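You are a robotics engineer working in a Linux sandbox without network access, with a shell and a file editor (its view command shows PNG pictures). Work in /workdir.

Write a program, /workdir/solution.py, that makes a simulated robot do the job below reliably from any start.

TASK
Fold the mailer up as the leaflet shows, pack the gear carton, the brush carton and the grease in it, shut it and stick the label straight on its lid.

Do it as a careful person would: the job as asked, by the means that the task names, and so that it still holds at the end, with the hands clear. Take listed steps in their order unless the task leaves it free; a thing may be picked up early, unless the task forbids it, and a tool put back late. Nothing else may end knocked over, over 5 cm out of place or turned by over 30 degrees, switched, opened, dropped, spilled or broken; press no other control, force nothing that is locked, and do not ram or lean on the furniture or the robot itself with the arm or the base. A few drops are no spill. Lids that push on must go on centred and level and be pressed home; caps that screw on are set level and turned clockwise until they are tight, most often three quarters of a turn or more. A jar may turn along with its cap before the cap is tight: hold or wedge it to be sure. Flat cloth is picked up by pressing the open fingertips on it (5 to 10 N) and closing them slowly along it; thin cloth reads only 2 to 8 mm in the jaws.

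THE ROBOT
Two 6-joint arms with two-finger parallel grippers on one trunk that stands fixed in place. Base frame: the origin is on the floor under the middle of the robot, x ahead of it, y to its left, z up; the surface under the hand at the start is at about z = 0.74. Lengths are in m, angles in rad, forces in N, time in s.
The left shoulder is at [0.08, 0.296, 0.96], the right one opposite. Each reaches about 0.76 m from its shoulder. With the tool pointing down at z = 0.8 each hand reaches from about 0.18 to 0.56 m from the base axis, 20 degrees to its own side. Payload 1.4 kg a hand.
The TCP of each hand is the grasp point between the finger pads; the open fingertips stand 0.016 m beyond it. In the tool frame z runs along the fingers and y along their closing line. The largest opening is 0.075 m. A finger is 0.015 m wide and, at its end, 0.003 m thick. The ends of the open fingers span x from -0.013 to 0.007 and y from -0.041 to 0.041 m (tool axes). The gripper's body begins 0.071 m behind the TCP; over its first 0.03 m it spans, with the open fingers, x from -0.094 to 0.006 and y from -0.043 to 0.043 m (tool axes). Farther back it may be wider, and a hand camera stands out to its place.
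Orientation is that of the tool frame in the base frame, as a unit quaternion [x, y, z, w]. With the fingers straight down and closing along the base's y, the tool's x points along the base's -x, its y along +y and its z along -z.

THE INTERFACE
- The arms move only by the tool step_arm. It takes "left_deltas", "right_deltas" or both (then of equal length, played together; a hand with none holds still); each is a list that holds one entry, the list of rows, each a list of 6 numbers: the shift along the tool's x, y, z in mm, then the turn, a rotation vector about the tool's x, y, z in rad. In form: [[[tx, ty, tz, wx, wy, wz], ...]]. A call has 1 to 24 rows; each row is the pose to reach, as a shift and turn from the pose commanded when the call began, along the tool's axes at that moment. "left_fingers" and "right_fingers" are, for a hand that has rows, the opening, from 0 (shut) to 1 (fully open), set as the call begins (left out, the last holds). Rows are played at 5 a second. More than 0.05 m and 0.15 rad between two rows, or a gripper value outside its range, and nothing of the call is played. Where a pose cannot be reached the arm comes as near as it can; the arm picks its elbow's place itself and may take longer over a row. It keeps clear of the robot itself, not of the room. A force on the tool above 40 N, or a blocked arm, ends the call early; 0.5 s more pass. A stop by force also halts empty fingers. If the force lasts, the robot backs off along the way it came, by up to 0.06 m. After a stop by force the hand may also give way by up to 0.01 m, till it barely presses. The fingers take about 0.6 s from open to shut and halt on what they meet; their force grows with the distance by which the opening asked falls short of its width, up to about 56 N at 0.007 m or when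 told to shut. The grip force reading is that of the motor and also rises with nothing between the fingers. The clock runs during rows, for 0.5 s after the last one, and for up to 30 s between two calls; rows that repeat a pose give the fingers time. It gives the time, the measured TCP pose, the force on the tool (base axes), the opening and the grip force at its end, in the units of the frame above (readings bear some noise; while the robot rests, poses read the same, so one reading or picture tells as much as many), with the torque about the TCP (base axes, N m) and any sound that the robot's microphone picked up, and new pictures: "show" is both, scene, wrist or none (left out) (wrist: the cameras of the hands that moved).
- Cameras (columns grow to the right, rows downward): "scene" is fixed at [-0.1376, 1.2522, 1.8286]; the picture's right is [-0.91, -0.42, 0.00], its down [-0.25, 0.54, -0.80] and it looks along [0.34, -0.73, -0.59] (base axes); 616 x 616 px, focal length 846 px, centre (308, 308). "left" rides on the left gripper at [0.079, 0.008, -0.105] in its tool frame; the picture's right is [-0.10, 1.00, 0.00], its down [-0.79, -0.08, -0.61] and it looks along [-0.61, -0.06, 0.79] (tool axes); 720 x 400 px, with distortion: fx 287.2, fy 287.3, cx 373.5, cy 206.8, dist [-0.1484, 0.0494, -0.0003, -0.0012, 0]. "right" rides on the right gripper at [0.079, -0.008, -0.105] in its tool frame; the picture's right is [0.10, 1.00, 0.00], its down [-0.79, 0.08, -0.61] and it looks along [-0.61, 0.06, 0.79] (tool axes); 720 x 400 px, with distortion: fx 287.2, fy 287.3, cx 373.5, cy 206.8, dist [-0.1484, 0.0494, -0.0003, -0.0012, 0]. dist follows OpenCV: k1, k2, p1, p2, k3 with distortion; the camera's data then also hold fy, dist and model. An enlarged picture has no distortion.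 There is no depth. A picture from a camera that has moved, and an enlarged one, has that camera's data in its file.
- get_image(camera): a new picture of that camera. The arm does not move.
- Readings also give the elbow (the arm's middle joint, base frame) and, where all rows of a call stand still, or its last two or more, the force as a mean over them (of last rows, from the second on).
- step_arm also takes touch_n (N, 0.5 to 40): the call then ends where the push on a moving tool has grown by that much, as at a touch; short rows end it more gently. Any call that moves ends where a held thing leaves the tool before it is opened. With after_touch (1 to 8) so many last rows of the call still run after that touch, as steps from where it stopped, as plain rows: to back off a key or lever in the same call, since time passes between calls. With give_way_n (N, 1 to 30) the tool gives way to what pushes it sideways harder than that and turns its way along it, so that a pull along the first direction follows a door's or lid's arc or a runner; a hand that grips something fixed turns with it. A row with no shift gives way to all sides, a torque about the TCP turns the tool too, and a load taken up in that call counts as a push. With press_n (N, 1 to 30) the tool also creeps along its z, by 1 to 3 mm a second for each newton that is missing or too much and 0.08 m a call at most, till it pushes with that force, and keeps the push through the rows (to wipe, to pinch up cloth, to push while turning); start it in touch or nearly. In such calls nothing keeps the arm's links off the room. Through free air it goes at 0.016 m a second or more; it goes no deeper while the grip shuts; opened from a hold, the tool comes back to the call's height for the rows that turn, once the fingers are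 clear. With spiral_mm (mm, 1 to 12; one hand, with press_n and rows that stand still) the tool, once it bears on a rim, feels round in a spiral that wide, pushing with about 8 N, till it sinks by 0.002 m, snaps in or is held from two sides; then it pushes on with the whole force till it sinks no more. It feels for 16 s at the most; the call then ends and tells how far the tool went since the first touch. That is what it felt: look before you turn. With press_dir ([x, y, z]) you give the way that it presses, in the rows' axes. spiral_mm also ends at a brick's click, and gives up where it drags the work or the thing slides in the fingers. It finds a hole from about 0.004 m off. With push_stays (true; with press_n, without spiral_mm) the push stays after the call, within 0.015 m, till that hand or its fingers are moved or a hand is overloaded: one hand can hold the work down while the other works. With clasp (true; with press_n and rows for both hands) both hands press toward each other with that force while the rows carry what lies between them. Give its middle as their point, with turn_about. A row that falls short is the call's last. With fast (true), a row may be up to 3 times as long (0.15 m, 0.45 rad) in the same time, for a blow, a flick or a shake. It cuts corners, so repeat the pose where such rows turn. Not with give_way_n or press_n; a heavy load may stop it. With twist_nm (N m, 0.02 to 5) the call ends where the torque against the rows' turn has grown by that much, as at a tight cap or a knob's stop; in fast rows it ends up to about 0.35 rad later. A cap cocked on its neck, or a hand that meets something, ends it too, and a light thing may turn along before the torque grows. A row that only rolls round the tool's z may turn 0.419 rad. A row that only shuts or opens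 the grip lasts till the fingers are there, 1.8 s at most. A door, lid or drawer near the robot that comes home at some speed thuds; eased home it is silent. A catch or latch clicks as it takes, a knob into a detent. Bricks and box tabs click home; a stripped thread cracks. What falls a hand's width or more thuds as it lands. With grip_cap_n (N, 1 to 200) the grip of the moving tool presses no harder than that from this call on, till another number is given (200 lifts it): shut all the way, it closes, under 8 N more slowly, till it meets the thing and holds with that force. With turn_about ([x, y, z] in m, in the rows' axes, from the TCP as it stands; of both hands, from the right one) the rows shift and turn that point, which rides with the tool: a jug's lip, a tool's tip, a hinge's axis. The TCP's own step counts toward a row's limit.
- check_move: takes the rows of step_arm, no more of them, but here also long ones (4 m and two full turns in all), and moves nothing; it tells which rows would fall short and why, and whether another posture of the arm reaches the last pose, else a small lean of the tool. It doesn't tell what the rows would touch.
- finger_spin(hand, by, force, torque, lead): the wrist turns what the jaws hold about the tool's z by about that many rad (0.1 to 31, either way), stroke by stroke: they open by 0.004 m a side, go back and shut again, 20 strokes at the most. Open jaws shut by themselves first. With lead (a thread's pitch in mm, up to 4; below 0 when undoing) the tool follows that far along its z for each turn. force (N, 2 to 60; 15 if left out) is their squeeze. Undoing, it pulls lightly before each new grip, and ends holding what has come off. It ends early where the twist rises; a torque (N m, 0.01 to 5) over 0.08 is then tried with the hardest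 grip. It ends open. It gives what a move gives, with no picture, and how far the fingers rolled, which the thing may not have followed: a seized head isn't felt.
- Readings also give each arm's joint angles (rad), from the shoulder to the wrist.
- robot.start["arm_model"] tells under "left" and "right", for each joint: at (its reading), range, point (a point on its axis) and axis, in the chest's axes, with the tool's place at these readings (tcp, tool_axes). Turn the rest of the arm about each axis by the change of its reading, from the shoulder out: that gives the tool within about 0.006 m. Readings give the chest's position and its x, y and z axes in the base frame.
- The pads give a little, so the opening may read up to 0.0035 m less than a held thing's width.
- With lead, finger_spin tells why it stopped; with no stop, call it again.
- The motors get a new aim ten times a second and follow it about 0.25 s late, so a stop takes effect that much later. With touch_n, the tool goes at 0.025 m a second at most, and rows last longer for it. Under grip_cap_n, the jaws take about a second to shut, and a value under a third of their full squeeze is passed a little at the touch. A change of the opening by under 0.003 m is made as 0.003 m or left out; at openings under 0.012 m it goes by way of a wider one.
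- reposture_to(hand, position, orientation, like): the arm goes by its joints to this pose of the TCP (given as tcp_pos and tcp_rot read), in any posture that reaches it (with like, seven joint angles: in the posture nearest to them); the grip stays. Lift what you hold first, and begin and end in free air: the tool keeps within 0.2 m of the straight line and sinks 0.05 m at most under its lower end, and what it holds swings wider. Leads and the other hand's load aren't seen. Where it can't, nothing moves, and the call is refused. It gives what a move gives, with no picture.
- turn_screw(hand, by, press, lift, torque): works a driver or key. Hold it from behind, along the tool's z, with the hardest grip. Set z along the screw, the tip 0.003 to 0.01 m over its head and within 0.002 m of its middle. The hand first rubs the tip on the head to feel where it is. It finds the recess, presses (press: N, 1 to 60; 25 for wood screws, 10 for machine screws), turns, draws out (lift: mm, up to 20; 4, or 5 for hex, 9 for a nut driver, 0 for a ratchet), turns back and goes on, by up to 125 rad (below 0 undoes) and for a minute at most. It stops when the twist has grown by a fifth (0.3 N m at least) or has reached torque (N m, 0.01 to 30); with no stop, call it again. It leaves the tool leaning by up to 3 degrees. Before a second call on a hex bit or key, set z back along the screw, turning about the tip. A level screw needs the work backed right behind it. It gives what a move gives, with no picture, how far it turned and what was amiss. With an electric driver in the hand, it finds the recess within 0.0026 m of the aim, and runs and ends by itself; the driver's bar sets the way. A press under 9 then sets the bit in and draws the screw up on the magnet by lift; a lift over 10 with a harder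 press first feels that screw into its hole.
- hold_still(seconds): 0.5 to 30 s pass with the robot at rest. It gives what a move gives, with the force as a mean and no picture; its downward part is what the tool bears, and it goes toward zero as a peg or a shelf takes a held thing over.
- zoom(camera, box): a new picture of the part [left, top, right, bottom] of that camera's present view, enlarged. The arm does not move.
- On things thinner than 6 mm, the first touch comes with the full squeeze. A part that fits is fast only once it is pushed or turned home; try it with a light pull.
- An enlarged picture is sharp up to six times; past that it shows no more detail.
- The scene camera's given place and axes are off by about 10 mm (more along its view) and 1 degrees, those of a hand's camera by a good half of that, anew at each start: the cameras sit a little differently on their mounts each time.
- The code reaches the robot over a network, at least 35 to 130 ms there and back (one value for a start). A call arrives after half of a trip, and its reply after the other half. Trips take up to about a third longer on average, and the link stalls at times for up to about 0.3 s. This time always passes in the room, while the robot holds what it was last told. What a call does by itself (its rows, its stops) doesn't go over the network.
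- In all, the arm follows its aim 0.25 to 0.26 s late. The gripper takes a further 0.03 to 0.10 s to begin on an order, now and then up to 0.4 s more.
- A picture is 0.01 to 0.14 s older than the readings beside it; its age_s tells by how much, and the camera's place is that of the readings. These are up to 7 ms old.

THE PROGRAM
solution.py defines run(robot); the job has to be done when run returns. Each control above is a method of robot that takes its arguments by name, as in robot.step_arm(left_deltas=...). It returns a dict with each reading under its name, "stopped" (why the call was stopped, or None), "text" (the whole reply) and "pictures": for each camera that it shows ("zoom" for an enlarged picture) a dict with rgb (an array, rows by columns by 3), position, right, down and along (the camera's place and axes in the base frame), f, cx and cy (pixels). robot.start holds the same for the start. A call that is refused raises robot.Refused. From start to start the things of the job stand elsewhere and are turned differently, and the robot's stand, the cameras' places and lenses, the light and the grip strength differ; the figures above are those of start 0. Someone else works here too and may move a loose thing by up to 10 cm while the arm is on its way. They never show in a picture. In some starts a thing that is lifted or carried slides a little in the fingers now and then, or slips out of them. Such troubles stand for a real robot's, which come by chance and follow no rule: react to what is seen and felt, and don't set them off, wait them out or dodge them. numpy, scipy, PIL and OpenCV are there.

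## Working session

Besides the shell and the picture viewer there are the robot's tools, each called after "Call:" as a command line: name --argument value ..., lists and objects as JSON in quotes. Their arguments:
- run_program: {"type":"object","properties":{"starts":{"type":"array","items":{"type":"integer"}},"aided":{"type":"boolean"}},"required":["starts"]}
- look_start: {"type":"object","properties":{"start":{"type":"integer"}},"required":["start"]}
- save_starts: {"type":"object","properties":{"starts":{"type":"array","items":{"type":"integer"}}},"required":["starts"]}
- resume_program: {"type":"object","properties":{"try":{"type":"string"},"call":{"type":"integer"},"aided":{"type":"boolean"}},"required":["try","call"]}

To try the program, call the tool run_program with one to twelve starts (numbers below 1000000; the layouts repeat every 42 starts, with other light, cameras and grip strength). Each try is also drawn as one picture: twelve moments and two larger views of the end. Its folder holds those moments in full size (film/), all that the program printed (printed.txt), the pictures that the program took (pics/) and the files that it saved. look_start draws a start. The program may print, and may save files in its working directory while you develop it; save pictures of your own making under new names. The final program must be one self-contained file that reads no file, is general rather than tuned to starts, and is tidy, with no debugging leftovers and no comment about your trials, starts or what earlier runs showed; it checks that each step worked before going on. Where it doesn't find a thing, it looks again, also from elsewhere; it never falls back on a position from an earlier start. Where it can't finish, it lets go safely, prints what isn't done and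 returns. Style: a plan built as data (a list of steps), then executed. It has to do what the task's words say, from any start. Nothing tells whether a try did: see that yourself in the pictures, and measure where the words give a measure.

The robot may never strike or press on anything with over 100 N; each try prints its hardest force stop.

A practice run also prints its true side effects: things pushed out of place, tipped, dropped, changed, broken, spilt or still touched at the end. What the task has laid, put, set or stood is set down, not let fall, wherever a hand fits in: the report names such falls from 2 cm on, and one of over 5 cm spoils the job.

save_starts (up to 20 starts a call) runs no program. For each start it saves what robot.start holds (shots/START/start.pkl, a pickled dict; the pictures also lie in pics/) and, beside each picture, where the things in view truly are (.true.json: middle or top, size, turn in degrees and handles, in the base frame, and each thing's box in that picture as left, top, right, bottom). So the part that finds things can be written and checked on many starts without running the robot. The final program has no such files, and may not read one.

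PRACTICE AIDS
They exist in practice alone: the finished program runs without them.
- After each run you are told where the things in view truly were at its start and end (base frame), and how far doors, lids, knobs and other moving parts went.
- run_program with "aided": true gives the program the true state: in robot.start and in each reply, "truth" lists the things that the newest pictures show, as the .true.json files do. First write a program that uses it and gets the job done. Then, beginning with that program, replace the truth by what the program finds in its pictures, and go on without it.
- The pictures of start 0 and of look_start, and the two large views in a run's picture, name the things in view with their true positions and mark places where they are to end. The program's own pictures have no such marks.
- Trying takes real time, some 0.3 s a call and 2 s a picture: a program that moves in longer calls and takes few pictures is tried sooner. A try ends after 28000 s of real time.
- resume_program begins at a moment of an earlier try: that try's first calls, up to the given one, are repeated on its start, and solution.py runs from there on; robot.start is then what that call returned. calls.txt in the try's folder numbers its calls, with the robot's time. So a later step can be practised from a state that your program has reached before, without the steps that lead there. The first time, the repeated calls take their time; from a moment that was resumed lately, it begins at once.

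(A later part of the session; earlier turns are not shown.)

```bash
cd /workdir; grep -A22 "take L-1 Pin" runs/063_start4/log.txt | head -24 | cut -c1-150; grep -A7 "do lift_front" runs/063_start1/log.txt | head -8 | cut -c1-150; cat runs/063_start10/log.txt | cut -c1-250; grep -v "^     \." runs/063_start3/log.txt | cut -c1-170 | tail -42; grep -h felt runs/063*/log.txt
```

```text
  take L-1 Pin 3
   measure [6, 7] [418 16 18] moved[-0.2 -0.1 -0.1] 
     . 8 R [24 29 16] m[1 0 -1] F[0 0 -0] w44.4  box[0.0 0.0 -0.0]
     . 9 R [25 29 7] m[-0 -0 -1] F[-0 0 -0] w44.4  box[0.0 0.0 -0.0]
     . 10 R [25 28 5] m[0 1 1] F[0 0 -5] w44.4  box[0.0 0.0 -0.0]
     . 11 R [25 28 5] m[1 1 1] F[0 -0 -9] w44.0  box[0.0 0.0 -0.0]
     . 12 R [25 28 5] m[0 1 2] F[0 -0 -15] w44.0  box[0.0 0.0 -0.0]
  do lift_front_moves  L-1 Pin try 0 12
     . 15 L [-17 -126 11] m[-0 2 0] F[0 0 -0] w0.0  box[0.2 0.4 0.2]
     . 16 L [-26 -124 -4] m[10 8 6] F[0 5 -1] w0.0  box[0.2 0.5 0.1]
     . 17 L [-17 -94 23] m[0 -20 -2] F[-0 0 1] w0.0  box[0.2 0.5 0.1]
     . 18 L [-27 -80 48] m[10 -6 7] F[0 0 -1] w0.0  box[0.2 0.5 0.1]
     . 20 L [-17 -125 82] m[1 1 -0] F[0 0 -0] w0.0  box[0.2 0.4 0.2]
   measure [22, 23, 24] [419 16 18] moved[0.2 0.5 0.1] front=0
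  do lift_front_moves  L-1 Pin try 1 24
     . 26 L [-17 -126 13] m[0 1 -2] F[1 0 -2] w0.0  box[-0.1 -0.1 0.1]
     . 27 L [-25 -125 -4] m[8 8 7] F[0 5 -0] w0.0  box[0.0 0.0 0.0]
     . 28 L [-16 -94 25] m[-0 -20 -3] F[-0 0 0] w0.0  box[0.0 0.0 0.0]
     . 29 L [-29 -77 48] m[12 -4 9] F[0 0 -1] w0.0  box[0.0 0.0 0.0]
     . 31 L [-17 -125 82] m[0 0 0] F[0 0 -0] w0.0  box[-0.1 -0.1 0.1]
   measure [33, 34, 35] [419 16 18] moved[-0.1 -0.1 0.1] front=0
  do lift_front_moves  L-1 Pin try 2 35
     . 37 L [-16 -125 10] m[-1 1 1] F[-1 -0 1] w0.0  box[0.0 0.0 -0.0]
--
  do lift_front_moves  L-1 Pin try 0 12
     . 15 L [-16 -126 10] m[-0 1 0] F[-0 -0 0] w0.0  box[-0.0 0.0 -0.0]
     . 16 L [-19 -116 3] m[2 -1 0] F[0 4 -2] w0.0  box[-0.1 0.2 -0.0]
     . 17 L [-14 -84 29] m[-3 -31 -9] F[-1 -0 1] w0.0  box[-0.1 0.2 -0.0]
     . 18 L [-21 -80 50] m[4 -5 5] F[-0 -0 0] w0.0  box[-0.1 0.2 -0.0]
     . 20 L [-17 -125 81] m[-0 0 1] F[-0 -0 0] w0.0  box[-0.1 0.3 -0.1]
   measure [22, 23, 24] [371 -55 -31] moved[-0.1 0.3 -0.1] front=1
  do lift_front_moves  L-1 Pin try 1 24
   reach right -1.0 [0.58 1.15 0.63 1.04 1.37 -0.21] near [0.60 1.22 0.48 1.12 1.39 -0.25] ideal [0.61 1.11 0.70 0.92 1.40 -0.22] err [0.00 0.00 -0.02 -0.08 0.01 -0.03]
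   reach right -1.0 [0.57 1.23 0.48 1.13 1.36 -0.18] near [0.60 1.22 0.48 1.12 1.39 -0.25] ideal [0.60 nan nan nan 1.38 -0.19] err [0.00 0.00 -0.02 -0.08 0.01 -0.03]
   reach right -1.0 [0.63 1.20 0.48 1.16 1.45 -0.13] near [0.60 1.22 0.48 1.12 1.39 -0.25] ideal [0.66 1.14 0.58 1.01 1.47 -0.14] err [0.00 0.00 -0.02 -0.08 0.01 -0.03]
   reach right -1.0 [0.62 1.19 0.48 1.12 1.47 -0.16] near [0.60 1.22 0.48 1.12 1.39 -0.25] ideal [0.65 1.14 0.56 0.99 1.50 -0.17] err [0.00 0.00 -0.02 -0.08 0.01 -0.03]
   reach right -1.0 [0.61 1.21 0.48 1.10 1.39 -0.20] near [0.60 1.22 0.48 1.12 1.39 -0.25] ideal [0.64 1.15 0.59 0.96 1.42 -0.21] err [0.00 0.00 -0.02 -0.08 0.01 -0.03]
   reach right -1.0 [0.62 1.20 0.48 1.11 1.44 -0.16] near [0.60 1.22 0.48 1.12 1.39 -0.25] ideal [0.65 1.14 0.59 0.96 1.47 -0.17] err [0.00 0.00 -0.02 -0.08 0.01 -0.03]
   reach right -1.0 [0.59 1.21 0.48 1.10 1.39 -0.16] near [0.60 1.22 0.48 1.12 1.39 -0.25] ideal [0.62 1.15 0.59 0.96 1.42 -0.17] err [0.00 0.00 -0.02 -0.08 0.01 -0.03]
   reach right -1.0 [0.58 1.16 0.62 1.04 1.38 -0.21] near [0.60 1.22 0.48 1.12 1.39 -0.25] ideal [0.61 1.10 0.71 0.91 1.41 -0.22] err [0.00 0.00 -0.02 -0.08 0.01 -0.03]
   reach right -1.0 [0.57 1.22 0.48 1.13 1.35 -0.17] near [0.60 1.22 0.48 1.12 1.39 -0.25] ideal [0.60 1.18 0.54 1.01 1.38 -0.18] err [0.00 0.00 -0.02 -0.08 0.01 -0.03]
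   reach right -1.0 [0.64 1.21 0.48 1.10 1.43 -0.23] near [0.60 1.22 0.48 1.12 1.39 -0.25] ideal [0.68 1.15 0.59 0.96 1.46 -0.24] err [0.00 0.00 -0.02 -0.08 0.01 -0.03]
   reach right -1.0 [0.59 1.22 0.48 1.15 1.42 -0.17] near [0.60 1.22 0.48 1.12 1.39 -0.25] ideal [0.62 1.18 0.53 1.03 1.45 -0.18] err [0.00 0.00 -0.02 -0.08 0.01 -0.03]
   reach right -1.0 [0.54 1.22 0.48 1.18 1.36 -0.21] near [0.60 1.22 0.48 1.12 1.39 -0.25] ideal [0.57 1.16 0.56 1.05 1.39 -0.22] err [0.00 0.00 -0.02 -0.08 0.01 -0.03]
   reach right -1.0 [0.60 1.22 0.48 1.08 1.43 -0.16] near [0.60 1.22 0.48 1.12 1.39 -0.25] ideal [0.63 1.16 0.57 0.95 1.46 -0.17] err [0.00 0.00 -0.02 -0.08 0.01 -0.03]
   reach right -1.0 [0.57 1.22 0.48 1.13 1.36 -0.18] near [0.60 1.22 0.48 1.12 1.39 -0.25] ideal [0.60 nan nan nan 1.39 -0.19] err [0.00 0.00 -0.02 -0.08 0.01 -0.03]
   reach right -1.0 [0.58 1.22 0.48 1.13 1.39 -0.16] near [0.60 1.22 0.48 1.12 1.39 -0.25] ideal [0.61 nan nan nan 1.42 -0.17] err [0.00 0.00 -0.02 -0.08 0.01 -0.03]
   reach right -1.0 [0.60 1.21 0.48 1.15 1.39 -0.14] near [0.60 1.22 0.48 1.12 1.39 -0.25] ideal [0.63 1.17 0.52 1.04 1.42 -0.15] err [0.00 0.00 -0.02 -0.08 0.01 -0.03]
   reach right -1.0 [0.57 1.22 0.48 1.13 1.39 -0.16] near [0.60 1.22 0.48 1.12 1.39 -0.25] ideal [0.60 nan nan nan 1.42 -0.17] err [0.00 0.00 -0.02 -0.08 0.01 -0.03]
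   reach right -1.0 [0.56 1.50 -0.08 1.41 1.39 -0.25] near [0.60 1.22 0.48 1.12 1.39 -0.25] ideal [0.59 1.11 0.70 0.93 1.42 -0.26] err [0.00 0.00 -0.02 -0.08 0.01 -0.03]
!!!! Stopped because the right hand can't reach [0.55 0.01 0.83]. Not done: the whole job.
  let go 52
   reach right -1.0 [0.56 1.50 -0.08 1.41 1.38 -0.25] near [0.60 1.22 0.48 1.12 1.39 -0.25] ideal [0.58 1.11 0.70 0.93 1.41 -0.26] err [0.00 0.00 -0.02 -0.08 0.01 -0.03]
## end call 52 t 106 pics 24 cpu 8 real 131
        roll and lock the right wall   R+1 WallPinch [366 67 35] 12 ['R+1 WallPinch 6']
        pack the three items           L-1 - [366 67 35] 21 
        turn in the lid's right wing   R+1 TuckPinch [346 -13 5] 42 ['L-1 WallPinch 5']
        turn in the lid's left wing    L-1 TuckPinch [346 -13 5] 34 
        lower the lid                  L-1 - [346 -13 5] 27 
        tuck the flap in               L-1 Backstop [346 -13 5] 38 
        press the lid home             L-1 - [346 -13 5] 38 
        stick the label on             R-1 - [386 -33 20] 29 ['L-1 Clasp 3']
  take R-1 Bridge 15
   measure [18, 19] [406 -33 177] moved[-0.0 -0.3 0.0] 
   felt [-0.2 -3.7 0.0] 30
  carry to [366 -33 -33] 32
   !! 34 stopped in row 10 (left hand): the held thing left the tool; the commanded pose is now the
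!!!! Setback at 'raise the front wall': stopped in row 10 (left hand): the held thing left the tool; the commanded pose is now the measured one
  let go 34
   measure [40, 41] [286 -105 -105] moved[-74.4 117.1 77.8] front=-0 back=0 lid=0 tuck=0 rfe=-0 rbe=0 ro=-0 rt=0 ri=0 rw=0 lfe=0 lbe=0 lo=0 lt=0 li=0 lw=0
   route 29.7s from [286 -105 -105]
        raise the front wall           L-1 Pin [346 -25 -37] 21 ['L-1 Bridge 10']
        lift the back wall             R+1 WallPinch [326 15 -7] 21 ['R+1 WallPinch 5']
        raise the back wall            R+1 Pin [326 15 -7] 31 
  take L-1 Bridge 41
   measure [43, 44] [286 -106 -105] moved[-0.1 0.1 0.1] 
   felt [2.1 -0.6 0.0] 51
  carry to [346 -25 -37] 53
   measure [59, 60, 61] [342 -24 -39] moved[0.8 -3.9 -1.4] 
  take L-1 Pin 61
   measure [65, 66] [343 -25 -38] moved[0.3 1.3 0.9] 
  do lift_front_moves  L-1 Pin try 0 71
   measure [82, 83, 84] [343 -25 -38] moved[0.0 0.0 -0.0] front=1
  do lift_front_moves  L-1 Pin try 1 84
   measure [94, 95, 96] [344 -25 -38] moved[-0.5 0.6 -0.2] front=1
  do lift_front_moves  L-1 Pin try 2 96
   measure [106, 107, 108] [344 -25 -38] moved[0.0 0.3 0.1] front=1
!!!! Setback at 'raise the front wall': the card doesn't stay as it should
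  let go 108
   measure [115, 116] [344 -25 -38] moved[-0.2 -0.1 0.1] front=1 back=0 lid=-0 tuck=0 rfe=0 rbe=1 ro=0 rt=1 ri=1 rw=1 lfe=1 lbe=1 lo=0 lt=0 li=0 lw=1
  take L-1 Pin 116
   measure [119, 120] [344 -25 -38] moved[0.2 0.1 -0.1] 
  do lift_front_moves  L-1 Pin try 0 125
   !! 129 stopped in row 8 (right hand): the force on the tool passed its limit at 40 N (the reading
!!!! Setback at 'raise the front wall': stopped in row 8 (right hand): the force on the tool passed its limit at 40 N (the readings are from after the stop); the commande
## end call 129 t 311 pics 26 cpu 68 real 493
   felt [-0.2 0.7 0.0] 12
   felt [-0.2 -3.7 0.0] 30
   felt [2.1 -0.6 0.0] 51
   felt [-0.0 0.7 0.0] 12
   felt [2.2 0.4 0.0] 38
```

```bash
cd /workdir; ls; wc -l src/*.py dev/*.py; ls runs | tail -30
```

```text
__pycache__
dev
old
pics
runs
shots
solution.py
src
start0
v
   118 src/a_math.py
   124 src/b_card.py
   153 src/c_view.py
   290 src/d_arm.py
   152 src/e_body.py
   259 src/f_hand.py
   331 src/g_moves.py
   159 src/h_rehearse.py
    87 src/hh_grasp.py
   125 src/i_route.py
   155 src/j_pilot.py
   112 src/k_things.py
   233 src/m_job.py
    87 src/n_survey.py
   210 src/o_plan.py
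    30 dev/base0.py
    38 dev/bot1.py
    23 dev/coll.py
    41 dev/dry.py
    13 dev/e1.py
    60 dev/e1_old.py
    25 dev/e2.py
    39 dev/e3.py
    17 dev/e_tilt.py
    18 dev/geo.py
   162 dev/harness.py
    58 dev/job.py
    37 dev/k0.py
   109 dev/kin.py
    17 dev/lay.py
     6 dev/lib.py
    26 dev/lib0.py
    14 dev/mont.py
    13 dev/outl.py
    24 dev/rect.py
    13 dev/rooms.py
    10 dev/survey.py
    13 dev/t1.py
    11 dev/t10.py
    17 dev/t12.py
    14 dev/t13.py
    25 dev/t14.py
     8 dev/t15.py
    20 dev/t16.py
    16 dev/t17.py
    17 dev/t18.py
    16 dev/t19.py
    24 dev/t2.py
    39 dev/t20.py
    10 dev/t21.py
    31 dev/t22.py
    18 dev/t23.py
    84 dev/t3.py
    33 dev/t30.py
    11 dev/t31.py
    20 dev/t32.py
    10 dev/t33.py
    10 dev/t4.py
     7 dev/t40.py
    17 dev/t41.py
     8 dev/t42.py
    14 dev/t5.py
    15 dev/t6.py
    20 dev/t7.py
    16 dev/t8.py
    15 dev/t9.py
    17 dev/tops.py
    26 dev/truth.py
    96 dev/vis0.py
  4086 total
059_start12
059_start25
059_start4
059_start8
060_start0
060_start1
060_start10
060_start12
060_start2
060_start25
060_start3
060_start4
060_start5
060_start6
060_start8
060_start9
061_start0
062_start0
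063_start0
063_start1
063_start10
063_start12
063_start2
063_start25
063_start3
063_start4
063_start5
063_start6
063_start8
063_start9
```

```bash
cd /workdir; cat src/f_hand.py
```

```text
# ---------------------------------------------------------------- moves at the box
# One hand works and the other holds. Moves are written for the box's right side, in mm in the box frame with
# z above the bench; a Cast gives them to the real hands and mirrors them for the left side.

WORKER, HOLDER = "worker", "holder"
CORNER = (6, 0)
ON_CARD = (0.0005, 0.007)
MIRROR = np.diag([-1.0, 1, 1, 1])


class Move:
    """Paths of the hands, with the pace and the options to play them by. Card and lean tell how the mailer is
    folded and tilted at their end; span is the opening that a good grip then reads. An exact move is corrected
    till it arrives, a firm one must meet resistance, and one with clicks is left out once so many were heard.
    Taps are the offsets at which the fingertips then feel for the floor's slots."""

    def __init__(self, paths, pace=0.03, fingers=None, card=None, lean=None, dwell=0.0,
                 exact=False, firm=False, span=None, clicks=None, taps=(), **options):
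        self.paths = {name: waypoints(path) for name, path in paths.items()}
        self.pace, self.fingers, self.card, self.lean, self.dwell = pace, fingers or {}, card or {}, lean, dwell
        self.exact, self.firm, self.span, self.clicks, self.taps, self.options = exact, firm, span, clicks, taps, options


class Cast(namedtuple("Cast", "worker side")):
    """The hand that works, and whether the moves are played as written (1) or mirrored (-1)."""

    def hand(self, role):
        return self.worker if role == WORKER else other_hand(self.worker)

    def angles(self, angles):
        swap = {"left": "right", "right": "left"} if self.side < 0 else {}
        return {" ".join(swap.get(word, word) for word in name.split()): angle for name, angle in angles.items()}

    def tip(self, tip):
        return tip if self.side > 0 else MIRROR @ tip @ np.diag([1.0, -1, 1, 1])

    def moves(self, moves):
        cast = [copy(move) for move in moves]
        for move in cast:
            move.paths = {self.hand(role): [(self.tip(tip), push * [self.side, 1, 1]) for tip, push in path]
                          for role, path in move.paths.items()}
            move.fingers = {self.hand(role): width for role, width in move.fingers.items()}
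            move.card = self.angles(move.card)
        return cast


CASTS = [Cast(hand, side) for hand in HANDS for side in (1, -1)]


def _shut_fingers():
    """Points on the shut fingers in the fingertip frame."""
    sections = np.array([(0, -5, 6, 2.5), (30, -36, 8, 6), (48, -52, 8, 14), (66, -95, 8, 24), (87, -95, 8, 24)])
    points = []
    for up in np.r_[0:30:1.5, 30:88:4]:
        x0, x1, thick = (np.interp(up, sections[:, 0], sections[:, k]) for k in (1, 2, 3))
        points += [(x, y, -up) for x in np.linspace(x0, x1, 4) for y in (0, thick, -thick)]
    return np.array(points) * MM


SHUT_FINGERS = _shut_fingers()


def hand_axes(facing, pitch=0.0, roll=0.0):
    """Tool axes in the box frame. Facing 0 looks to the back, 90 to the left; pitch leans the fingertips
    the way the hand faces, roll to the left of that."""
    upright = turn(UP * (90 + facing) * DEG) @ np.diag([-1.0, 1.0, -1.0])
    return upright @ turn([-roll * DEG, 0, 0]) @ turn([0, -pitch * DEG, 0])


def hand_at(x, y, z, axes, point=(0, 0)):
    """Fingertip pose in the box frame that puts this point of the fingertips at the place."""
    return pose(np.array([x, y, z]) * MM - UP * CARD / 2, hand_axes(*axes)) @ pose([-point[0] * MM, -point[1] * MM, 0])


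def behind(frame, panel, spot, edge, axes):
    """Fingertip pose at which the shut fingers touch a panel's outer face. The tips aim at a spot of the flat
    pattern, or nearer to the edge beyond it where the edge would else meet the fingers high up."""
    for x, y in np.linspace(spot, edge, 30):
        tip = pose(apply(frame, [x * MM, y * MM, 0]), hand_axes(*axes))
        points = apply(inverse(frame) @ tip, SHUT_FINGERS)
        depth = np.where(_inside(PANELS[panel][3], points[:, :2] / MM), points[:, 2], -1.0)
        if SHUT_FINGERS[depth.argmax(), 2] > -23 * MM:
            break
    tip[:3, 3] -= frame[:3, 2] * (depth.max() + CARD / 2)
    return tip


def shifted(tip, x, y, z):
    return pose(np.array([x, y, z]) * MM) @ tip


def raised(tip, rise):
    return shifted(tip, 0, 0, rise)


def press(newtons):
    return np.array([0.0, 0.0, -newtons])


def slack(path):
    return [tip for tip, _ in path]


def spring_back(peak):
    """The angle that a crease keeps after being folded to this one."""
    return 0.6 * (peak - 8)


def tilted(y, angle):
    """The box tilted about a line on the bench that runs across it."""
    return hinge(np.array([0, y * MM, -CARD / 2]), [1, 0, 0], angle * DEG)


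def arc(angles, crease, contact, first, last, force=0.0, grip=0.0):
    """Path that folds a crease from one angle to another by pushing on a panel.
    While the panel is low, a push toward the crease keeps its edge from sliding down the finger."""
    panel, spot, edge, stances = contact
    path = []
    for angle in np.linspace(first, last, int(np.ceil(abs(last - first) / 8)) + 1):
        frame = panel_frames({**angles, crease: angle})[panel]
        axes = [np.interp(angle, list(stances), values) for values in zip(*stances.values())]
        inward = np.cross(frame[:3, :3] @ np.r_[PANELS[crease][2], 0], frame[:3, 2])
        push = force * frame[:3, 2] + grip * max(np.cos(angle * DEG), 0) * inward
        path.append((behind(frame, panel, spot, edge, axes), push))
    return path


# ---------------------------------------------------------------- ways to hold the mailer

class Hold:
    """Take and leave give a hold's moves; effort is its cost to the router when it's taken just to carry."""
    roles, effort, tip = (HOLDER,), 1.0, None

    def carry(self, shifts):
        """Take the mailer through these shifts of its frame, just off the bench."""
        path = [raised(shift @ self.tip, 6) for shift in [np.eye(4)] + shifts]
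        return Move({HOLDER: path + [shifts[-1] @ self.tip]}, 0.012, carrying=True)


class Bridge(Hold):
    """A pinch on the floor's card between two slots, with the fingertips' corners in the slots."""
    effort = 1.5

    def __init__(self, x):
        self.tip = hand_at(x + 0.8, 0, 0.5, (-90, 32, 0), CORNER)

    def take(self, angles):
        down = raised(self.tip, 1.5)
        return [Move({HOLDER: [raised(down, 70), raised(down, 8)]}, fingers={HOLDER: 0.048}, grip_cap_n=200),
                Move({HOLDER: raised(down, 3)}, 0.004, taps=(-5, 0.7, 2.2, -0.8, 3.7, -2.3, 5.2, 1.4)),
                Move({HOLDER: (down, press(5))}, fingers={HOLDER: 0.0}, span=(0.031, 0.037), grip_cap_n=30, rest=8),
                Move({HOLDER: self.tip})]

    def leave(self, angles):
        return [Move({HOLDER: self.tip}, fingers={HOLDER: 0.05}, grip_cap_n=200, rest=2),
                Move({HOLDER: [raised(self.tip, 10), raised(self.tip, 70)]}, 0.02)]


class Pin(Hold):
    """Both fingertips press the card on the bench; the press builds up in stages."""

    def __init__(self, tip, width):
        self.tip, self.width = tip, width

    def take(self, angles):
        return [Move({HOLDER: [raised(self.tip, 80), raised(self.tip, 8)]}, fingers={HOLDER: self.width}, grip_cap_n=200),
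                Move({HOLDER: self.tip}, 0.006, rest=0)] \
            + [Move({HOLDER: (self.tip, press(force))}, 0.006, firm=True) for force in (5, 10, 15)]

    def leave(self, angles):
        return [Move({HOLDER: [self.tip, raised(self.tip, 8)]}, 0.006), Move({HOLDER: raised(self.tip, 80)})]


class WallPinch(Hold):
    """A pinch on the front wall, which stands the box firmly on the bench."""
    effort = 0.8
    tip = hand_at(-52, -HALF_DEPTH, 37, (-90, 30, 0))

    def take(self, angles):
        over = shifted(self.tip, 0, -50 * np.cos(angles["front"] * DEG), 0)
        return [Move({HOLDER: [raised(over, 80), raised(over, 30)]}, fingers={HOLDER: 0.032}, grip_cap_n=200),
                Move({HOLDER: over}, 0.01),
                Move({HOLDER: [blend(over, self.tip, 0.5), self.tip]}, 0.002, {HOLDER: 0.0}, {"front": 90}, span=ON_CARD, rest=4),
                Move({HOLDER: (self.tip, press(8))}, 0.005)]

    def leave(self, angles):
        return [Move({HOLDER: self.tip}), Move({HOLDER: self.tip}, fingers={HOLDER: 0.028}, rest=2),
                Move({HOLDER: [raised(self.tip, 30), raised(self.tip, 80)]}, 0.02)]


class TuckPinch(Hold):
    """A pinch on the tuck flap of the upright lid."""
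    tip = hand_at(-35, HALF_DEPTH, 190, (-90, 35, 0))

    def bent(self, bend):
        return self.riding({"back": 90, "lid": -bend / 8, "tuck": bend})

    def riding(self, angles):
        return panel_frames(angles)["tuck"] @ inverse(panel_frames({"back": 90})["tuck"]) @ self.tip

    def take(self, angles):
        over = pose(self.riding(angles)[:3, 3], self.tip[:3, :3])
        return [Move({HOLDER: [shifted(over, -50, 0, 35), shifted(over, -25, 0, 15)]}, fingers={HOLDER: 0.05}, grip_cap_n=200),
                Move({HOLDER: over}, 0.012),
                Move({HOLDER: [blend(over, self.tip, 0.5), self.tip]}, 0.004, {HOLDER: 0.0}, {"lid": 0, "tuck": 0},
                     span=ON_CARD, rest=4),
                Move({HOLDER: (self.tip, press(4))}, 0.005)]

    def leave(self, angles):
        tip = self.bent(angles["tuck"] if angles["tuck"] > 15 else 0)
        return [Move({HOLDER: tip}, 0.012), Move({HOLDER: tip}, fingers={HOLDER: 0.03}, rest=2),
                Move({HOLDER: [tip @ pose([0, 0, -0.06]), shifted(tip, -90, -40, 30)]}, 0.02)]


class Backstop(Hold):
    """A finger behind the back wall, so that the box can be pushed from the front."""
    tip = hand_at(0, HALF_DEPTH + 7, 30, (-90, 30, 0), (0, -21))

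    def take(self, angles):
        way = [shifted(self.tip, -150, 15, 90), shifted(self.tip, -40, 15, 30), shifted(self.tip, 0, 8, 0)]
        return [Move({HOLDER: way}, 0.02, {HOLDER: 0.042}, grip_cap_n=200), Move({HOLDER: self.tip}, 0.004)]

    def leave(self, angles):
        return [Move({HOLDER: [shifted(self.tip, 0, 12, 10), shifted(self.tip, -150, 15, 90)]}, 0.02)]

    def bracing(self, path):
        """The worker's path, with the holder pushing back from behind the box."""
        path = waypoints(path)
        return {WORKER: path, HOLDER: [(self.tip, np.array([0, -push[1], 0])) for _, push in path]}


class Clasp(Hold):
    """Both hands' shut fingers on the ends of the closed box, to slide it."""
    roles = (WORKER, HOLDER)
    tip = hand_at(97.5, 0, 22, (0, 20, 22))

    def paths(self, stages):
        """Both hands' paths through stages of (the box's shift, mm out, mm up, squeeze)."""
        return {role: [(shift @ cast.tip(shifted(self.tip, out, 0, up)), shift[:3, 0] * -cast.side * squeeze)
                       for shift, out, up, squeeze in stages]
                for role, cast in ((WORKER, Cast("right", 1)), (HOLDER, Cast("left", -1)))}

    def take(self, angles):
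        return [Move(self.paths([(np.eye(4), 25, 60, 0), (np.eye(4), 12, 0, 0)]), 0.02, {WORKER: 0.0, HOLDER: 0.0}),
                Move(self.paths([(np.eye(4), 0, 0, 0), (np.eye(4), 0, 0, 4)]), 0.005)]

    def carry(self, shifts):
        return Move(self.paths([(shift, 0, 0, 4) for shift in shifts]), 0.008)

    def leave(self, angles):
        return [Move(self.paths([(np.eye(4), 0, 0, 0), (np.eye(4), 15, 0, 0), (np.eye(4), 25, 60, 0)]), 0.012)]


BRIDGES = [Bridge(86), Bridge(-86)]
FLOOR_PIN = Pin(hand_at(-30, 29, 3, (-90, 35, 0), CORNER), 0.044)
FLAP_PIN = Pin(hand_at(-190, 0, 3, (0, 15, 0), CORNER), 0.036)
WALL_PINCH, TUCK_PINCH, BACKSTOP, CLASP = WallPinch(), TuckPinch(), Backstop(), Clasp()
```

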